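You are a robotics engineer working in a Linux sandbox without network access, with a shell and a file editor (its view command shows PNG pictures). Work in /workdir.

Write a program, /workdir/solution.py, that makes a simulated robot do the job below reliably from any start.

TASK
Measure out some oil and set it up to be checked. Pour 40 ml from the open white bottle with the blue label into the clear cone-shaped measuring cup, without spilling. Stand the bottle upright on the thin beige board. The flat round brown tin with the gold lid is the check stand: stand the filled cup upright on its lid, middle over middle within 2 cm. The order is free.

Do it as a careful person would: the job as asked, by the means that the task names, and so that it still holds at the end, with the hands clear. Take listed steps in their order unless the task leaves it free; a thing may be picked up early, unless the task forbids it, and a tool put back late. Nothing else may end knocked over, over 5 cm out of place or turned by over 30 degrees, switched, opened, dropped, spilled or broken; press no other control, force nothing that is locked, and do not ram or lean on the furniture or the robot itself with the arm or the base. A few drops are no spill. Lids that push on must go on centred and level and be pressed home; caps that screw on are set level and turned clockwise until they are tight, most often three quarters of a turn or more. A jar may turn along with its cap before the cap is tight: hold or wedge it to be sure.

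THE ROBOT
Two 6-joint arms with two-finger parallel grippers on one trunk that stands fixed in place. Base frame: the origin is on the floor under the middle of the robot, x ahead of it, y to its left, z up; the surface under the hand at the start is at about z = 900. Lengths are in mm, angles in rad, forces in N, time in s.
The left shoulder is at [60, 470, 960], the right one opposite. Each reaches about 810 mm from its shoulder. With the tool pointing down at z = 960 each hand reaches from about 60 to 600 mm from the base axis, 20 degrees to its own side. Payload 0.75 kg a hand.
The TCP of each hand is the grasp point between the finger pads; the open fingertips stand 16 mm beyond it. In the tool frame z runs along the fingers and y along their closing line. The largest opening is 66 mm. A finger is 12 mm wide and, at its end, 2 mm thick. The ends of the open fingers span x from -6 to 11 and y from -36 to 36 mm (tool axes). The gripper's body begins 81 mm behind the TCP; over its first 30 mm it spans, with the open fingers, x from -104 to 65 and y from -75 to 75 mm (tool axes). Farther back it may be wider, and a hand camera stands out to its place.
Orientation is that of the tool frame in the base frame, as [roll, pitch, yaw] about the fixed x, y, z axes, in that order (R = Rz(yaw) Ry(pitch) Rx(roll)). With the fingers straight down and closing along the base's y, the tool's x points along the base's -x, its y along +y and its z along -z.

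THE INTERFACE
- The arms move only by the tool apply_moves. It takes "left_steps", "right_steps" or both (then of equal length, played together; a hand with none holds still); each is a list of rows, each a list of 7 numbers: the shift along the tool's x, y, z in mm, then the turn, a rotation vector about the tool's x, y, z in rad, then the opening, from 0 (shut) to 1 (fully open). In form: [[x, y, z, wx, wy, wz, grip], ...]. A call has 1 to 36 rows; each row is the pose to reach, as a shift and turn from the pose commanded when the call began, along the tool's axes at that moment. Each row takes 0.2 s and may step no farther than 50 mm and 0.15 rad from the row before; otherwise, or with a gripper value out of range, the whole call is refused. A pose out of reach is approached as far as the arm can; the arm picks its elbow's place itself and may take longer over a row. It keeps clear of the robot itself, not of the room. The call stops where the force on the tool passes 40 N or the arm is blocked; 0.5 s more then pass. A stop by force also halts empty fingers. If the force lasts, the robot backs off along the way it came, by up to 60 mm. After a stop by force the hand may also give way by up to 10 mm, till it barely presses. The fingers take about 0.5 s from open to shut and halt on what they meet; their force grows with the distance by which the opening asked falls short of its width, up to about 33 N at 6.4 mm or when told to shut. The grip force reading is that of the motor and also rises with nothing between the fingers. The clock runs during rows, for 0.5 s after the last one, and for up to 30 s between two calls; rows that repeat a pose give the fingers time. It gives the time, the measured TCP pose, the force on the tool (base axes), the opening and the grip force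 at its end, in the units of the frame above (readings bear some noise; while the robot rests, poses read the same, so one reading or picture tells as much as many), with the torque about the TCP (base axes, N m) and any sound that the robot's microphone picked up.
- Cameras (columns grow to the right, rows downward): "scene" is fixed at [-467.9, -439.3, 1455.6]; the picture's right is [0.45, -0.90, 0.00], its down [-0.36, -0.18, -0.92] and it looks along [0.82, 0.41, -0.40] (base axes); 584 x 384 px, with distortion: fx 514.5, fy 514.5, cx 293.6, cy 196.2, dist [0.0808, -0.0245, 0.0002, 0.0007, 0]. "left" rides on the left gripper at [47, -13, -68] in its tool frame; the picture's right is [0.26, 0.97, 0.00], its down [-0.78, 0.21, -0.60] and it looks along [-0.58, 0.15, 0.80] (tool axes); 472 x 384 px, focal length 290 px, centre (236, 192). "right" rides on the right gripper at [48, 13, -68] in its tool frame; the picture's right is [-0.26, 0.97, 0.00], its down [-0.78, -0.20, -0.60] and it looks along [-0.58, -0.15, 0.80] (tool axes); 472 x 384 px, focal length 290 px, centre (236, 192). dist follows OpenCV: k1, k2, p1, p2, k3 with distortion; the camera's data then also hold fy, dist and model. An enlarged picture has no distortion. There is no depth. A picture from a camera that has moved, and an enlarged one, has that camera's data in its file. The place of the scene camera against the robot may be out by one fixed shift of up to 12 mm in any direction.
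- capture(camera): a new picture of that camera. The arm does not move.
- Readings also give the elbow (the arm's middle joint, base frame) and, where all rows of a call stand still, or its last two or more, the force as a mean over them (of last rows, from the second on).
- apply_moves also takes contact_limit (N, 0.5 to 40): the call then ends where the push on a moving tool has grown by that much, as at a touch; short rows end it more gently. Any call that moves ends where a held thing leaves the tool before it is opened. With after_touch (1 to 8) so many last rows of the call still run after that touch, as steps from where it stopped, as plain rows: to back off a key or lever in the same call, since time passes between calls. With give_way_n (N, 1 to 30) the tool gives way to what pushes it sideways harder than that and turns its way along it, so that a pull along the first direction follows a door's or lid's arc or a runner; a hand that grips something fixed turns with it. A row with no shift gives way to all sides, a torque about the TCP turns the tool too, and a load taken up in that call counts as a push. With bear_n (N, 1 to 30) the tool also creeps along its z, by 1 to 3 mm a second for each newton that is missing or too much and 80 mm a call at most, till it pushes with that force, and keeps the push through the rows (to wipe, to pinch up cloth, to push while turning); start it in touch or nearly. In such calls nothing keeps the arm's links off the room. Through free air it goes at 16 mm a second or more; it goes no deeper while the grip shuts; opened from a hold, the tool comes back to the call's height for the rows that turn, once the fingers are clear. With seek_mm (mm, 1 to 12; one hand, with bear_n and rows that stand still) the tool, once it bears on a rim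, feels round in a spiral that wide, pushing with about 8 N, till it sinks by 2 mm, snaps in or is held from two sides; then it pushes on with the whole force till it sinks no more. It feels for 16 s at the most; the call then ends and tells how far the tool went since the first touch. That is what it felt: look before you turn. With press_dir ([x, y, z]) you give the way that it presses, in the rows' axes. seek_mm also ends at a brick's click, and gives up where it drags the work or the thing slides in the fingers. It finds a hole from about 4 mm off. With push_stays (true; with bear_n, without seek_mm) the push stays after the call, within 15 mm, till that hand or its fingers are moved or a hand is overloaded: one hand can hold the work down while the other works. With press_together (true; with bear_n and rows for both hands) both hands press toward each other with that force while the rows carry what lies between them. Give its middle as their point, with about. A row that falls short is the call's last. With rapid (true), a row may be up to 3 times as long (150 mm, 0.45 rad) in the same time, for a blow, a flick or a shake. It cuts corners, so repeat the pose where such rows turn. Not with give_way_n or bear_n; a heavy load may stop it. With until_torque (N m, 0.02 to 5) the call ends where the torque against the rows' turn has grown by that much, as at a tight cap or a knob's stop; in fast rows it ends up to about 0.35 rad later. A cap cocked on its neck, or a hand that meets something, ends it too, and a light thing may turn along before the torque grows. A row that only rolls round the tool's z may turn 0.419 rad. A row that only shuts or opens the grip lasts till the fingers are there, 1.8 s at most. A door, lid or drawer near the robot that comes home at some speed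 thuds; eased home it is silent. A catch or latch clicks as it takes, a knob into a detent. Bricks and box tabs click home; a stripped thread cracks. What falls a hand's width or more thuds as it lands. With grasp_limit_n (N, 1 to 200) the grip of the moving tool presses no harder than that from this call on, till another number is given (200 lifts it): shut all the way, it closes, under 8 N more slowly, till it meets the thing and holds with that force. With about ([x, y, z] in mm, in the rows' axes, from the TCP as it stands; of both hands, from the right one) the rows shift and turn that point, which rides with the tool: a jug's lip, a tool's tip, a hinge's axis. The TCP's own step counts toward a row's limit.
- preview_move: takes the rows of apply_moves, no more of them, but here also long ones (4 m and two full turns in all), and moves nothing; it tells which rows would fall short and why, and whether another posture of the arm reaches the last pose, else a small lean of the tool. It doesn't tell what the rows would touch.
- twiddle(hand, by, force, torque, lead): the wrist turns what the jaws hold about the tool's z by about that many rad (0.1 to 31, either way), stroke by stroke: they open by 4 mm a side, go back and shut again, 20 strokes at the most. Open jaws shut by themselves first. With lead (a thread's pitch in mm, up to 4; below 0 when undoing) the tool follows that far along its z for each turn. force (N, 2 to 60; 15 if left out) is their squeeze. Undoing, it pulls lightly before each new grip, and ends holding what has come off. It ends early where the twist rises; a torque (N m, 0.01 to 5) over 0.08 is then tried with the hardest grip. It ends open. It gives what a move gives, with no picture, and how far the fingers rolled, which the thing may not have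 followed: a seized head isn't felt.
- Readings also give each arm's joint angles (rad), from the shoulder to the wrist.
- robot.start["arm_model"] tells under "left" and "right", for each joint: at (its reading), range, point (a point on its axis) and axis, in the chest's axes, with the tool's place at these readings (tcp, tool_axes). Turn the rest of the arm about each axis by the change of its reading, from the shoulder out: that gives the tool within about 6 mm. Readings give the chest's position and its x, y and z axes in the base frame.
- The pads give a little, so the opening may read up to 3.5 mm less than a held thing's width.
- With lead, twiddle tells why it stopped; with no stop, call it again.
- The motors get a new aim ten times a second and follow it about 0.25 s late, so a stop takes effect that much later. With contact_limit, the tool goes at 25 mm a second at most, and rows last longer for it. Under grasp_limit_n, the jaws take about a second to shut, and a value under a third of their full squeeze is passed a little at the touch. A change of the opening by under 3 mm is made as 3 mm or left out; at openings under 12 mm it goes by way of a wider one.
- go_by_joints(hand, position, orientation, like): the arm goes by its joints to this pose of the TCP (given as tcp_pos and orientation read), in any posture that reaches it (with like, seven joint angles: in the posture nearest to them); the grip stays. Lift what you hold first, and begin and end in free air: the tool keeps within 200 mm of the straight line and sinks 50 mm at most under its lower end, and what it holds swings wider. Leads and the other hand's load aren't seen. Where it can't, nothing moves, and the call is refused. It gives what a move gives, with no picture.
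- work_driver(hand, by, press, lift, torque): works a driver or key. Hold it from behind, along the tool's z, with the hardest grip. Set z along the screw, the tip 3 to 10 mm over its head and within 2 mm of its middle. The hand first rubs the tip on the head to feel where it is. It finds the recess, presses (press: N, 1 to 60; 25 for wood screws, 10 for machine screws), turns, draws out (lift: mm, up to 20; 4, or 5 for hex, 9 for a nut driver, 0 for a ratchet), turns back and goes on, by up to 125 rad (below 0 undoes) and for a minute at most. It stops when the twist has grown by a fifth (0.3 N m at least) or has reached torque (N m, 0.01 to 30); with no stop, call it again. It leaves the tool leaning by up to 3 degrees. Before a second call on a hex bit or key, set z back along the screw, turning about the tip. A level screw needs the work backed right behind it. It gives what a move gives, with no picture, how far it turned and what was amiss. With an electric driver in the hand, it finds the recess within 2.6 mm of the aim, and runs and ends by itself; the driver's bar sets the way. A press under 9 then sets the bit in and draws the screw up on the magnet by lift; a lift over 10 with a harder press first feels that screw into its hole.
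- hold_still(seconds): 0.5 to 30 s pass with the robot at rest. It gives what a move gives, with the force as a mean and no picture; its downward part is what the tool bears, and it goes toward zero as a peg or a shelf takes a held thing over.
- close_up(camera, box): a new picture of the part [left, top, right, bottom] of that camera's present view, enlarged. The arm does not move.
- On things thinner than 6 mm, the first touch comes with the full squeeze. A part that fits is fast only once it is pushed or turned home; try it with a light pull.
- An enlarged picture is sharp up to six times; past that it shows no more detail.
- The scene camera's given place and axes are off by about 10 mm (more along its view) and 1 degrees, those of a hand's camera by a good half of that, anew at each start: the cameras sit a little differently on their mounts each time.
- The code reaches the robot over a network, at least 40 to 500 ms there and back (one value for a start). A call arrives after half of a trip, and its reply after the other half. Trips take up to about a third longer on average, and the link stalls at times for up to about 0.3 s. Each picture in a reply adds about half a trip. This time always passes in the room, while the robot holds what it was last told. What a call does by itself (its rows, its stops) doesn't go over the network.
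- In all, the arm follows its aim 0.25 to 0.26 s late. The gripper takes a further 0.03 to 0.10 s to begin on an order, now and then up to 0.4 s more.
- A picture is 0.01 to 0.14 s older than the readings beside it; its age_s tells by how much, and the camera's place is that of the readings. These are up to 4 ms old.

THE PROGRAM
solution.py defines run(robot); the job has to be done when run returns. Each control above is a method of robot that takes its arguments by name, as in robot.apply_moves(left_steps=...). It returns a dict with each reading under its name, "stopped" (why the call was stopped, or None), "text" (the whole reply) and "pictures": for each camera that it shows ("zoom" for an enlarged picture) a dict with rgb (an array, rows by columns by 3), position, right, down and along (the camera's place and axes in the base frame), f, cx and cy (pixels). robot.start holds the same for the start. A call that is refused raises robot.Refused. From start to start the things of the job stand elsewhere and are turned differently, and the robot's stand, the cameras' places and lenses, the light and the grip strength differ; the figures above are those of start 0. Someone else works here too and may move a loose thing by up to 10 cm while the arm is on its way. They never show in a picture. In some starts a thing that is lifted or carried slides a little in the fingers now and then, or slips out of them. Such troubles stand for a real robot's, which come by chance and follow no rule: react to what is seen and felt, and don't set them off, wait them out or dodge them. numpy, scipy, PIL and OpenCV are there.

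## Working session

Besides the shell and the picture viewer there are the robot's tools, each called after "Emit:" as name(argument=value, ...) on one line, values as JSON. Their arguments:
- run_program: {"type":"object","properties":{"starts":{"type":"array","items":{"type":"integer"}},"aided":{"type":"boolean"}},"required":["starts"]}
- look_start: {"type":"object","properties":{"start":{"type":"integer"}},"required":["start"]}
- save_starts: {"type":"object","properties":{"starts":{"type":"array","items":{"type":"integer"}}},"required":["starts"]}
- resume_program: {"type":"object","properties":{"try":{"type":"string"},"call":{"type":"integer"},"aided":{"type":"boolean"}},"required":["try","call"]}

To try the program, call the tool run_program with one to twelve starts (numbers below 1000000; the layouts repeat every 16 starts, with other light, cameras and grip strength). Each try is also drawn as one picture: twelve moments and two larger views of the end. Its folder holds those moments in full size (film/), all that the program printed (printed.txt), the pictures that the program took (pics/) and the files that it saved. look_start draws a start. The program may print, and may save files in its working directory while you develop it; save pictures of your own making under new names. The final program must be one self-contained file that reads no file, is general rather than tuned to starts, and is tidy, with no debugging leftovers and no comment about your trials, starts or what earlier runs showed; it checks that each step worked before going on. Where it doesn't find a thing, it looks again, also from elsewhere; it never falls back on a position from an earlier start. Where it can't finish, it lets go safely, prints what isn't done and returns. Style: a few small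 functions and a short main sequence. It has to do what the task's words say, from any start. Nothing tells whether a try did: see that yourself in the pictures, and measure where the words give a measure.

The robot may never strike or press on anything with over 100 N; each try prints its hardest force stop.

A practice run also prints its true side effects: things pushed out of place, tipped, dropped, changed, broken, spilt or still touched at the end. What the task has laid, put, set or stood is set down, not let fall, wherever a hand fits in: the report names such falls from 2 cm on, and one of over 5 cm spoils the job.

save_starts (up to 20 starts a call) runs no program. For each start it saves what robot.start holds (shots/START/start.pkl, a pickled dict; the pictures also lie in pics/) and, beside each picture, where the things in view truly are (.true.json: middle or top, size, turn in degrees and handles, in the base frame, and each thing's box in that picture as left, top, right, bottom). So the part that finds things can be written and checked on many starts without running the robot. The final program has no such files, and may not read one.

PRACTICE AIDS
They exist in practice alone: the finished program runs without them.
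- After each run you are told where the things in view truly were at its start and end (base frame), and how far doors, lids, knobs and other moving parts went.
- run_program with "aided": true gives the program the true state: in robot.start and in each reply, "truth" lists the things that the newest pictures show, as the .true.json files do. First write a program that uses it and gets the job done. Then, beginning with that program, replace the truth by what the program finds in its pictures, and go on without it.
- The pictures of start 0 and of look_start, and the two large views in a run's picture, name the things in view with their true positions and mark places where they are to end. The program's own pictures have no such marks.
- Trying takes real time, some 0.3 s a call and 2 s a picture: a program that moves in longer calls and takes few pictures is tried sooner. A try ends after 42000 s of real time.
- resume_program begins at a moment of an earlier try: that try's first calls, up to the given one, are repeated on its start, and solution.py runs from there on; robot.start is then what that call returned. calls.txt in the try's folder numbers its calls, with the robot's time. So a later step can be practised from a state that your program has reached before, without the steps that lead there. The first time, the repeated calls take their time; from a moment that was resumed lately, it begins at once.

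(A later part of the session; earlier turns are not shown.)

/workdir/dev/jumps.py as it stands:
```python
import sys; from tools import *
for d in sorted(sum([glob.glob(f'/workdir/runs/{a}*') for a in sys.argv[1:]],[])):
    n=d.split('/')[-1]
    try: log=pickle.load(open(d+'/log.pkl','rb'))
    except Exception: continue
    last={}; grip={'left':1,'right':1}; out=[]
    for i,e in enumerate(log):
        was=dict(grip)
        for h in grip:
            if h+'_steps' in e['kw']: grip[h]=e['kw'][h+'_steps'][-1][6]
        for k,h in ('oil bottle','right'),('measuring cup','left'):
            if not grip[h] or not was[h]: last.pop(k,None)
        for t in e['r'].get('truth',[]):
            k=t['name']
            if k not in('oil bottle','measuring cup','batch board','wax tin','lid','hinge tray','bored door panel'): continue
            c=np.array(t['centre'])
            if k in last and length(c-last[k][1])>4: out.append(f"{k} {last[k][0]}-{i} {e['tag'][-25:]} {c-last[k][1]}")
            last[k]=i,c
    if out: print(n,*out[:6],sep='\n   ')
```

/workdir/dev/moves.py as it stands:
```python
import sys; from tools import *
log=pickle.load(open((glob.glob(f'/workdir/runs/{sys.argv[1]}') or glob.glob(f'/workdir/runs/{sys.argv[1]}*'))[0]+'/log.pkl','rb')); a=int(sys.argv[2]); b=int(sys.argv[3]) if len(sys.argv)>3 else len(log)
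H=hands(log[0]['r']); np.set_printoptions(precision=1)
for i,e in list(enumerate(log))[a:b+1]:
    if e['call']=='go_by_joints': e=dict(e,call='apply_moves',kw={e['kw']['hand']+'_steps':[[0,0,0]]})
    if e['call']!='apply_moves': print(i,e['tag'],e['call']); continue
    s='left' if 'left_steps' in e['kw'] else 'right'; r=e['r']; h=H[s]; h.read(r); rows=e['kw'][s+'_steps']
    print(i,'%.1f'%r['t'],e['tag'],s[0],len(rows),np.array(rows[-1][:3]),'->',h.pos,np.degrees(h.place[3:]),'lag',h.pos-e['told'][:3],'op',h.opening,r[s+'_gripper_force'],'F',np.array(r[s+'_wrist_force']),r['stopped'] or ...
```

Emit:
run_program(starts=[59,60,61,63,64,67], aided=true)

```text
start 59: the program ran to its end; ended at 683 s after 588 calls; force stops 1, the hardest at 40 N; side effects: oil cup tipped; spilled 38 ml or g; oil cup is still touched; something was spilt; picture: runs/030_start59/film.png
truly, at the start (base frame, mm): oil bottle middle [455.0, 6.0, 979.0], turned -14.0 degrees; measuring cup middle [520.0, 96.0, 938.0], turned 14.0 degrees; batch board middle [370.0, -225.0, 903.0], turned -5.0 degrees; wax tin middle [368.0, 137.0, 914.0], turned 31.0 degrees; drill bit middle [446.0, -650.0, 1119.0], turned to 0.0 degrees (shut 0.0, open 360.0); drill head middle [444.0, -650.0, 1306.0], slid to -0.0 (shut 0.0, open 192.0); third depth wheel middle [400.0, -650.0, 1398.0], turned to 180.0 degrees (shut 0.0, open 180.0); hinge arm middle [597.0, -261.0, 940.0], turned to -0.0 degrees (shut 0.0, open 100.0); door panel middle [694.0, 478.0, 963.0], turned -90.0 degrees; door panel middle [694.0, 481.0, 945.0], turned -91.0 degrees
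truly, at the end (base frame, mm): oil bottle middle [374.0, -218.0, 985.0], turned -29.0 degrees; measuring cup middle [334.0, 173.0, 1161.0], turned -112.0 degrees; batch board middle [370.0, -225.0, 903.0], turned -5.0 degrees; wax tin middle [368.0, 137.0, 914.0], turned 31.0 degrees; lid middle [350.0, 20.0, 908.0], turned -90.0 degrees; hinge arm middle [597.0, -261.0, 940.0], turned to -0.0 degrees (shut 0.0, open 100.0); hinge arm middle [597.0, -179.0, 940.0], turned to -0.0 degrees (shut 0.0, open 100.0); cup hinge middle [615.0, -262.0, 910.0], turned -93.0 degrees; cup hinge middle [615.0, -178.0, 910.0], turned -88.0 degrees; drill bit middle [446.0, -650.0, 1119.0], turned to 0.0 degrees (shut 0.0, open 360.0); hinge arm middle [675.0, -179.0, 940.0], turned to -0.0 degrees (shut 0.0, open 100.0); drill head middle [444.0, -650.0, 1306.0], slid to -0.0 (shut 0.0, open 192.0); bored door panel middle [690.0, 85.0, 909.0], turned -89.0 degrees
truly, parts that move: drill bit turns from 0 (shut) to 360 (open) degrees: 0 at the start, 0 to 0 on the way, 0 at the end; drill head slides from 0 (shut) to 192 (open) mm: -0 at the start, -0 to -0 on the way, -0 at the end; third depth wheel turns from 0 (shut) to 180 (open) degrees: 180 at the start, 180 to 180 on the way, 180 at the end; hinge arm turns from 0 (shut) to 100 (open) degrees: -0 at the start, -0 to -0 on the way, -0 at the end; hinge arm turns from 0 (shut) to 100 (open) degrees: -0 at the start, -0 to -0 on the way, -0 at the end; hinge arm turns from 0 (shut) to 100 (open) degrees: -0 at the start, -0 to -0 on the way, -0 at the end; hinge arm turns from 0 (shut) to 100 (open) degrees: -0 at the start, -0 to -0 on the way, -0 at the end; hinge arm turns from 0 (shut) to 100 (open) degrees: -0 at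 the start, -0 to -0 on the way, -0 at the end
179 Trouble: the right arm stopped in row 4 (right hand): the force on the tool passed its limit at 40 N (the readings are from after the stop); the commanded pose is now the measured one.
306 Trouble: the cup is not to be seen.
414 Trouble: the cup is not to be seen.
496 The cup holds 41 ml.
559 The bottle stands on the board, 7 mm from its middle.

start 60: the program ran to its end; ended at 264 s after 245 calls; force stops 0; side effects: oil cup tipped; spilled 37 ml or g; oil cup is still touched; something was spilt; picture: runs/030_start60/film.png
truly, at the start (base frame, mm): oil bottle middle [408.0, -151.0, 979.0], turned 15.0 degrees; measuring cup middle [438.0, 68.0, 938.0], turned -122.0 degrees; batch board middle [409.0, -374.0, 903.0], turned -116.0 degrees; wax tin middle [316.0, 42.0, 914.0], turned 91.0 degrees; lid middle [300.0, -130.0, 908.0], turned -90.0 degrees; second cup bit middle [396.0, 809.0, 1102.0], turned to 0.0 degrees (shut 0.0, open 360.0); second boring head middle [394.0, 809.0, 1290.0], slid to -0.0 (shut 0.0, open 192.0); hinge arm middle [547.0, -329.0, 940.0], turned to -0.0 degrees (shut 0.0, open 100.0); second depth wheel middle [350.0, 809.0, 1398.0], turned to 180.0 degrees (shut 0.0, open 180.0); cup hinge middle [565.0, -328.0, 910.0], turned -88.0 degrees; hinge arm middle [547.0, -411.0, 940.0], turned to -0.0 degrees (shut 0.0, open 100.0); door panel middle [644.0, 328.0, 963.0], turned -90.0 degrees; hinge arm middle [625.0, -329.0, 940.0], turned to -0.0 degrees (shut 0.0, open 100.0); door panel middle [644.0, 331.0, 945.0], turned -91.0 degrees; cup hinge middle [565.0, -412.0, 910.0], turned -93.0 degrees; door panel middle [645.0, 337.0, 927.0], turned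 -89.0 degrees
truly, at the end (base frame, mm): oil bottle middle [406.0, -373.0, 985.0], turned -14.0 degrees; measuring cup middle [336.0, 152.0, 1127.0], turned 23.0 degrees; batch board middle [409.0, -374.0, 903.0], turned -116.0 degrees; wax tin middle [316.0, 42.0, 914.0], turned 91.0 degrees; hinge arm middle [547.0, -411.0, 940.0], turned to -0.0 degrees (shut 0.0, open 100.0); hinge arm middle [547.0, -329.0, 940.0], turned to -0.0 degrees (shut 0.0, open 100.0); cup hinge middle [565.0, -412.0, 910.0], turned -93.0 degrees; cup hinge middle [565.0, -328.0, 910.0], turned -88.0 degrees; lid middle [300.0, -130.0, 908.0], turned -90.0 degrees; hinge arm middle [625.0, -412.0, 940.0], turned to -0.0 degrees (shut 0.0, open 100.0); hinge arm middle [625.0, -329.0, 940.0], turned to -0.0 degrees (shut 0.0, open 100.0); door panel middle [644.0, 328.0, 963.0], turned -90.0 degrees; door panel middle [644.0, 331.0, 945.0], turned -91.0 degrees; hinge tray middle [655.0, -370.0, 914.0], turned -90.0 degrees; door panel middle [645.0, 337.0, 927.0], turned -89.0 degrees; door panel middle [645.0, 340.0, 909.0], turned -90.0 degrees
truly, parts that move: second cup bit turns from 0 (shut) to 360 (open) degrees: 0 at the start, 0 to 0 on the way, 0 at the end; second boring head slides from 0 (shut) to 192 (open) mm: -0 at the start, -0 to -0 on the way, -0 at the end; hinge arm turns from 0 (shut) to 100 (open) degrees: -0 at the start, -0 to -0 on the way, -0 at the end; second depth wheel turns from 0 (shut) to 180 (open) degrees: 180 at the start, 180 to 180 on the way, 180 at the end; hinge arm turns from 0 (shut) to 100 (open) degrees: -0 at the start, -0 to -0 on the way, -0 at the end; hinge arm turns from 0 (shut) to 100 (open) degrees: -0 at the start, -0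 to -0 on the way, -0 at the end; hinge arm turns from 0 (shut) to 100 (open) degrees: -0 at the start, -0 to -0 on the way, -0 at the end; hinge arm turns from 0 (shut) to 100 (open) degrees: -0 at the start, -0 to -0 on the way, -0 at the end
173 The cup holds 40 ml.
216 SHORT stand_bottle/stand/release/go ["right hand out of reach, approached as far as the arm can: row 3 (row 3: the arm can't take that pose from this posture; short by "]
218 The bottle stands on the board, 3 mm from its middle.

start 61: the program ran to its end; ended at 244 s after 212 calls; force stops 0; side effects: oil cup tipped; spilled 34 ml or g; oil cup is still touched; something was spilt; picture: runs/030_start61/film.png
truly, at the start (base frame, mm): oil bottle middle [301.0, -227.0, 979.0], turned -46.0 degrees; measuring cup middle [299.0, -51.0, 938.0], turned -35.0 degrees; batch board middle [374.0, -354.0, 903.0], turned 168.0 degrees; wax tin middle [355.0, 156.0, 914.0], turned 56.0 degrees; lid middle [300.0, -130.0, 908.0], turned -90.0 degrees; hinge arm middle [547.0, -329.0, 940.0], turned to -0.0 degrees (shut 0.0, open 100.0); hinge arm middle [547.0, -411.0, 940.0], turned to -0.0 degrees (shut 0.0, open 100.0); cup hinge middle [565.0, -328.0, 910.0], turned -88.0 degrees; cup hinge middle [565.0, -412.0, 910.0], turned -93.0 degrees; hinge arm middle [625.0, -329.0, 940.0], turned to -0.0 degrees (shut 0.0, open 100.0); hinge arm middle [625.0, -412.0, 940.0], turned to -0.0 degrees (shut 0.0, open 100.0); door panel middle [644.0, 328.0, 963.0], turned -90.0 degrees; cup hinge middle [643.0, -328.0, 910.0], turned -86.0 degrees; door panel middle [644.0, 331.0, 945.0], turned -91.0 degrees; door panel middle [645.0, 337.0, 927.0], turned -89.0 degrees; cup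 hinge middle [643.0, -412.0, 910.0], turned -90.0 degrees
truly, at the end (base frame, mm): oil bottle middle [375.0, -359.0, 985.0], turned -76.0 degrees; measuring cup middle [326.0, 168.0, 1127.0], turned -95.0 degrees; batch board middle [374.0, -354.0, 903.0], turned 168.0 degrees; wax tin middle [355.0, 156.0, 914.0], turned 56.0 degrees; hinge arm middle [547.0, -411.0, 940.0], turned to -0.0 degrees (shut 0.0, open 100.0); hinge arm middle [547.0, -329.0, 940.0], turned to -0.0 degrees (shut 0.0, open 100.0); cup hinge middle [565.0, -412.0, 910.0], turned -93.0 degrees; cup hinge middle [565.0, -328.0, 910.0], turned -88.0 degrees; lid middle [300.0, -130.0, 908.0], turned -90.0 degrees; hinge arm middle [625.0, -412.0, 940.0], turned to -0.0 degrees (shut 0.0, open 100.0); hinge arm middle [625.0, -329.0, 940.0], turned to -0.0 degrees (shut 0.0, open 100.0); door panel middle [644.0, 328.0, 963.0], turned -90.0 degrees; cup hinge middle [643.0, -412.0, 910.0], turned -90.0 degrees; drill bit middle [395.0, -800.0, 1119.0], turned to 0.0 degrees (shut 0.0, open 360.0); hinge tray middle [655.0, -370.0, 914.0], turned -90.0 degrees; hinge arm middle [703.0, -413.0, 940.0], turned to -0.0 degrees (shut 0.0, open 100.0)
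truly, parts that move: hinge arm turns from 0 (shut) to 100 (open) degrees: -0 at the start, -0 to -0 on the way, -0 at the end; hinge arm turns from 0 (shut) to 100 (open) degrees: -0 at the start, -0 to -0 on the way, -0 at the end; hinge arm turns from 0 (shut) to 100 (open) degrees: -0 at the start, -0 to -0 on the way, -0 at the end; hinge arm turns from 0 (shut) to 100 (open) degrees: -0 at the start, -0 to -0 on the way, -0 at the end; drill head slides from 0 (shut) to 192 (open) mm: -0 at the start, -0 to -0 on the way, -0 at the end; third depth wheel turns from 0 (shut) to 180 (open) degrees: 180 at the start, 180 to 180 on the way, 180 at the end; hinge arm turns from 0 (shut) to 100 (open) degrees: -0 at the start, -0 to -0 on the way, -0 at the end; air valve lever turns from 0 (shut) to 90 (open) degrees: 90 at the start, 90 to 90 on the way, 90 at the end
161 The cup holds 39 ml.
186 The bottle stands on the board, 9 mm from its middle.

start 63: the program ran to its end; ended at 279 s after 222 calls; force stops 0; side effects: oil cup tipped; spilled 37 ml or g; oil cup is still touched; something was spilt; picture: runs/030_start63/film.png
truly, at the start (base frame, mm): oil bottle middle [437.0, -101.0, 979.0], turned 148.0 degrees; measuring cup middle [429.0, 28.0, 938.0], turned -165.0 degrees; batch board middle [331.0, -383.0, 903.0], turned -113.0 degrees; wax tin middle [440.0, 239.0, 914.0], turned -141.0 degrees; lid middle [300.0, -80.0, 908.0], turned -90.0 degrees; hinge arm middle [547.0, -279.0, 940.0], turned to -0.0 degrees (shut 0.0, open 100.0); second cup bit middle [396.0, 859.0, 1102.0], turned to 0.0 degrees (shut 0.0, open 360.0); door panel middle [644.0, 378.0, 963.0], turned -90.0 degrees; second boring head middle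 [394.0, 859.0, 1290.0], slid to -0.0 (shut 0.0, open 192.0); door panel middle [644.0, 381.0, 945.0], turned -91.0 degrees; door panel middle [645.0, 387.0, 927.0], turned -89.0 degrees; cup hinge middle [565.0, -278.0, 910.0], turned -88.0 degrees; hinge arm middle [547.0, -361.0, 940.0], turned to -0.0 degrees (shut 0.0, open 100.0); door panel middle [645.0, 390.0, 909.0], turned -90.0 degrees
truly, at the end (base frame, mm): oil bottle middle [330.0, -385.0, 985.0], turned 120.0 degrees; measuring cup middle [347.0, 180.0, 1140.0], turned 62.0 degrees; batch board middle [331.0, -383.0, 903.0], turned -113.0 degrees; wax tin middle [440.0, 239.0, 914.0], turned -141.0 degrees; lid middle [300.0, -80.0, 908.0], turned -90.0 degrees; hinge arm middle [547.0, -361.0, 940.0], turned to -0.0 degrees (shut 0.0, open 100.0); hinge arm middle [547.0, -279.0, 940.0], turned to -0.0 degrees (shut 0.0, open 100.0); cup hinge middle [565.0, -362.0, 910.0], turned -93.0 degrees; door panel middle [644.0, 378.0, 963.0], turned -90.0 degrees; door panel middle [644.0, 381.0, 945.0], turned -91.0 degrees; cup hinge middle [565.0, -278.0, 910.0], turned -88.0 degrees; door panel middle [645.0, 387.0, 927.0], turned -89.0 degrees; hinge arm middle [625.0, -362.0, 940.0], turned to -0.0 degrees (shut 0.0, open 100.0); bored door panel middle [640.0, -15.0, 909.0], turned -89.0 degrees; door panel middle [645.0, 390.0, 909.0], turned -90.0 degrees; hinge arm middle [625.0, -279.0, 940.0], turned to -0.0 degrees (shut 0.0, open 100.0)
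truly, parts that move: hinge arm turns from 0 (shut) to 100 (open) degrees: -0 at the start, -0 to -0 on the way, -0 at the end; second cup bit turns from 0 (shut) to 360 (open) degrees: 0 at the start, 0 to 0 on the way, 0 at the end; second boring head slides from 0 (shut) to 192 (open) mm: -0 at the start, -0 to -0 on the way, -0 at the end; hinge arm turns from 0 (shut) to 100 (open) degrees: -0 at the start, -0 to -0 on the way, -0 at the end; hinge arm turns from 0 (shut) to 100 (open) degrees: -0 at the start, -0 to -0 on the way, -0 at the end; hinge arm turns from 0 (shut) to 100 (open) degrees: -0 at the start, -0 to -0 on the way, -0 at the end; hinge arm turns from 0 (shut) to 100 (open) degrees: -0 at the start, -0 to -0 on the way, -0 at the end; air valve lever turns from 0 (shut) to 90 (open) degrees: 90 at the start, 90 to 90 on the way, 90 at the end
166 The cup holds 39 ml.
193 The bottle stands on the board, 3 mm from its middle.

start 64: the program ran to its end; ended at 1063 s after 724 calls; force stops 0; side effects: oil cup is still touched; picture: runs/030_start64/film.png
truly, at the start (base frame, mm): oil bottle middle [431.0, -173.0, 979.0], turned -139.0 degrees; measuring cup middle [458.0, -52.0, 938.0], turned -107.0 degrees; batch board middle [297.0, -383.0, 903.0], turned 90.0 degrees; wax tin middle [356.0, 172.0, 914.0], turned -110.0 degrees; lid middle [300.0, -130.0, 908.0], turned -90.0 degrees; second cup bit middle [396.0, 809.0, 1102.0], turned to 0.0 degrees (shut 0.0, open 360.0); second boring head middle [394.0, 809.0, 1290.0], slid to -0.0 (shut 0.0, open 192.0); hinge arm middle [547.0, -329.0, 940.0], turned to -0.0 degrees (shut 0.0, open 100.0); second depth wheel middle [350.0, 809.0, 1398.0], turned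 to 180.0 degrees (shut 0.0, open 180.0); hinge arm middle [547.0, -411.0, 940.0], turned to -0.0 degrees (shut 0.0, open 100.0); cup hinge middle [565.0, -328.0, 910.0], turned -88.0 degrees; door panel middle [644.0, 328.0, 963.0], turned -90.0 degrees; door panel middle [644.0, 331.0, 945.0], turned -91.0 degrees; hinge arm middle [625.0, -329.0, 940.0], turned to -0.0 degrees (shut 0.0, open 100.0); cup hinge middle [565.0, -412.0, 910.0], turned -93.0 degrees; door panel middle [645.0, 337.0, 927.0], turned -89.0 degrees
truly, at the end (base frame, mm): oil bottle middle [299.0, -383.0, 985.0], turned -146.0 degrees; measuring cup middle [303.0, 471.0, 1132.0], turned -48.0 degrees; batch board middle [297.0, -383.0, 903.0], turned 90.0 degrees; wax tin middle [356.0, 172.0, 914.0], turned -110.0 degrees; hinge arm middle [547.0, -411.0, 940.0], turned to -0.0 degrees (shut 0.0, open 100.0); second cup bit middle [396.0, 809.0, 1102.0], turned to 0.0 degrees (shut 0.0, open 360.0); second boring head middle [394.0, 809.0, 1290.0], slid to -0.0 (shut 0.0, open 192.0); hinge arm middle [547.0, -329.0, 940.0], turned to -0.0 degrees (shut 0.0, open 100.0); cup hinge middle [565.0, -412.0, 910.0], turned -93.0 degrees; cup hinge middle [565.0, -328.0, 910.0], turned -88.0 degrees; hinge arm middle [625.0, -412.0, 940.0], turned to -0.0 degrees (shut 0.0, open 100.0); second depth wheel middle [350.0, 809.0, 1398.0], turned to 180.0 degrees (shut 0.0, open 180.0); door panel middle [644.0, 328.0, 963.0], turned -90.0 degrees; hinge arm middle [625.0, -329.0, 940.0], turned to -0.0 degrees (shut 0.0, open 100.0); door panel middle [644.0, 331.0, 945.0], turned -91.0 degrees; lid middle [300.0, -130.0, 908.0], turned -90.0 degrees
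truly, parts that move: second cup bit turns from 0 (shut) to 360 (open) degrees: 0 at the start, 0 to 0 on the way, 0 at the end; second boring head slides from 0 (shut) to 192 (open) mm: -0 at the start, -0 to -0 on the way, -0 at the end; hinge arm turns from 0 (shut) to 100 (open) degrees: -0 at the start, -0 to -0 on the way, -0 at the end; second depth wheel turns from 0 (shut) to 180 (open) degrees: 180 at the start, 180 to 180 on the way, 180 at the end; hinge arm turns from 0 (shut) to 100 (open) degrees: -0 at the start, -0 to -0 on the way, -0 at the end; hinge arm turns from 0 (shut) to 100 (open) degrees: -0 at the start, -0 to -0 on the way, -0 at the end; hinge arm turns from 0 (shut) to 100 (open) degrees: -0 at the start, -0 to -0 on the way, -0 at the end; motor start button slides from 0 (shut) to 5 (open) mm: -0 at the start, -0 to -0 on the way, -0 at the end
183 The cup holds 40 ml.
186 Trouble: the bottle has slipped.
283 The bottle stands on the board, 2 mm from its middle.
302 SHORT stand_cup/go ['left hand out of reach, approached as far as the arm can: row 6 (row 6: the arm is stretched; short by 9.0 mm and 0.0 rad)']
302 Trouble: it found no way there; nothing moved.
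381 Trouble: the cup is not to be seen.
437 Trouble: the cup is not to be seen.
493 Trouble: the cup is not to be seen.
547 Trouble: the cup is not to be seen.
601 Trouble: the cup is not to be seen.
661 Trouble: the cup is not to be seen.
713 Trouble: the cup is not to be seen.
723 Not done: empty the cup.

start 67: the program ran to its end; ended at 354 s after 245 calls; force stops 0; side effects: oil cup tipped; spilled 37 ml or g; oil cup is still touched; something was spilt; picture: runs/030_start67/film.png
truly, at the start (base frame, mm): oil bottle middle [468.0, -79.0, 979.0], turned 35.0 degrees; measuring cup middle [428.0, 58.0, 938.0], turned 98.0 degrees; batch board middle [304.0, -324.0, 903.0], turned -56.0 degrees; wax tin middle [306.0, 75.0, 914.0], turned 144.0 degrees; lid middle [300.0, -130.0, 908.0], turned -90.0 degrees; hinge arm middle [547.0, -329.0, 940.0], turned to -0.0 degrees (shut 0.0, open 100.0); door panel middle [644.0, 328.0, 963.0], turned -90.0 degrees; door panel middle [644.0, 331.0, 945.0], turned -91.0 degrees; door panel middle [645.0, 337.0, 927.0], turned -89.0 degrees
truly, at the end (base frame, mm): oil bottle middle [306.0, -322.0, 985.0], turned 18.0 degrees; measuring cup middle [328.0, 156.0, 1139.0], turned 159.0 degrees; batch board middle [304.0, -324.0, 903.0], turned -57.0 degrees; wax tin middle [342.0, 24.0, 914.0], turned 143.0 degrees; lid middle [300.0, -130.0, 908.0], turned -90.0 degrees; hinge arm middle [547.0, -329.0, 940.0], turned to -0.0 degrees (shut 0.0, open 100.0); door panel middle [644.0, 328.0, 963.0], turned -90.0 degrees; door panel middle [644.0, 331.0, 945.0], turned -91.0 degrees; door panel middle [645.0, 337.0, 927.0], turned -89.0 degrees; hinge arm middle [625.0, -329.0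, 940.0], turned to -0.0 degrees (shut 0.0, open 100.0); door panel middle [645.0, 340.0, 909.0], turned -90.0 degrees; hinge arm middle [625.0, -412.0, 940.0], turned to -0.0 degrees (shut 0.0, open 100.0); bored door panel middle [640.0, -65.0, 909.0], turned -89.0 degrees
truly, parts that move: hinge arm turns from 0 (shut) to 100 (open) degrees: -0 at the start, -0 to -0 on the way, -0 at the end; hinge arm turns from 0 (shut) to 100 (open) degrees: -0 at the start, -0 to -0 on the way, -0 at the end; hinge arm turns from 0 (shut) to 100 (open) degrees: -0 at the start, -0 to -0 on the way, -0 at the end; hinge arm turns from 0 (shut) to 100 (open) degrees: -0 at the start, -0 to -0 on the way, -0 at the end; hinge arm turns from 0 (shut) to 100 (open) degrees: -0 at the start, -0 to -0 on the way, -0 at the end; hinge arm turns from 0 (shut) to 100 (open) degrees: -0 at the start, -0 to -0 on the way, -0 at the end; emergency stop button slides from 0 (shut) to 12 (open) mm: 0 at the start, 0 to 0 on the way, 0 at the end; air valve lever turns from 0 (shut) to 90 (open) degrees: 90 at the start, 90 to 90 on the way, 90 at the end
171 The cup holds 40 ml.
217 The bottle stands on the board, 2 mm from its middle.
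```

```bash
cd /workdir/dev; python jumps.py 030 | grep -v "stand_cup/go\|stand_cup \[" | cut -c1-200 | head -30; for s in 59 60 61 63 67; do grep " oil " /workdir/runs/030_start$s/detail.txt | tail -1; done; python moves.py 030_start59 172 184 | cut -c1-170
```

```text
030_start64
   measuring cup 325-326 let_go/release/go [-42.  57.  24.]
   measuring cup 326-327 let_go/release/go [ -1.   3. 167.]
   measuring cup 327-328 let_go/rest/swing [-109.  459.    8.]
   measuring cup 333-334 stand_cup/take/find/go [  45. -384.  -95.]
   measuring cup 335-336 stand_cup/take/find/go [-24.  31.  58.]
   measuring cup 337-338 stand_cup/take/find/go [ 48. -83. -25.]
030_start67
   wax tin 219-220 stand_cup/take/go [ 4. -5.  0.]
   wax tin 220-221 stand_cup/take/go [ 32. -46.   0.]
494  540.5 oil 40.5 [540.4  62.3 894.2] q7 -35.8
171  145.8 oil 40.1 [428.1  75.  901.4] q7 -78.3
159  140.1 oil 39.5 [296.5 -44.  885.1] q7 -80.2
164  165.3 oil 39.0 [437.9  28.7 893.4] q7 -80.2
169  203.8 oil 40.0 [425.5  77.2 896.9] q7 -88.1
172 measure_out/pour/top_up hold_still
173 measure_out/pour/top_up close_up
174 162.1 measure_out/pour/top_up/steer r 1 [1.3 3.6 1.8] -> [ 614.9   52.4 1026.3] [ 14.2 -81.3] lag [  0.1   1.8 -27.2] op 56.4 25.3 F [1.4 2.  1. ]  
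175 164.6 measure_out/pour/top_up r 9 [0. 0. 0.] -> [ 614.9   52.6 1027.1] [ 14.  -81.4] lag [  0.1   2.  -26.4] op 56.4 25.2 F [-8.5 -8.4 -2.4]  
176 measure_out/pour/top_up hold_still
177 measure_out/pour/top_up close_up
178 171.3 measure_out/pour r 10 [ -5.1 -33.9  -7. ] -> [ 615.8   52.6 1054.8] [ 14.5 -40.3] lag [  1.    2.  -33.7] op 56.4 25.5 F [-15.5 -14.   -8.3]  
179 172.7 measure_out/pour/go r 12 [ 44.7 -44.  -40.8] -> [ 619.6   42.1 1043.2] [ 15.3 -33.1] lag [0. 0. 0.] op 56.4 25.6 F [-24.  -21.4  -5.3] stopped in row 4 (right h
180 173.5 let_go/release/squeeze l 1 [0. 0. 0.] -> [ 396.1  205.3 1088. ] [65.2 -0.2] lag [-1.2 -0.7 -7.8] op 66.0 0.1 F [-1.5  0.7  0.6]  
181 174.4 let_go/release l 1 [ -5.2  -0.  -10.8] -> [ 395.1  206.4 1096.6] [65.4 -0.2] lag [ -2.2   0.4 -11.2] op 66.0 0.1 F [-5.9  4.4 -8.1]  
182 176.7 let_go/release/go l 8 [ 59.3   0.4 -49.7] -> [ 340.2  249.6 1116.7] [65.3 -0.2] lag [ 1.8 -2.8 -9.9] op 66.0 0.0 F [10.4 -8.2  5.5]  
183 177.7 let_go/release/go l 2 [-14.6  -0.  -29.9] -> [ 336.4  253.4 1150.8] [65.1 -0.1] lag [-2.   1.  -9.1] op 66.0 0.1 F [ -6.2   2.2 -10.7]  
184 179.3 let_go/rest/swing l 1 [0 0 0] -> [ 314.7  469.3 1175.3] [69.4  0.1] lag [ 4.7 -0.8 -4.7] op 66.0 0.3 F [ 9.5 -1.5  7. ]  
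```

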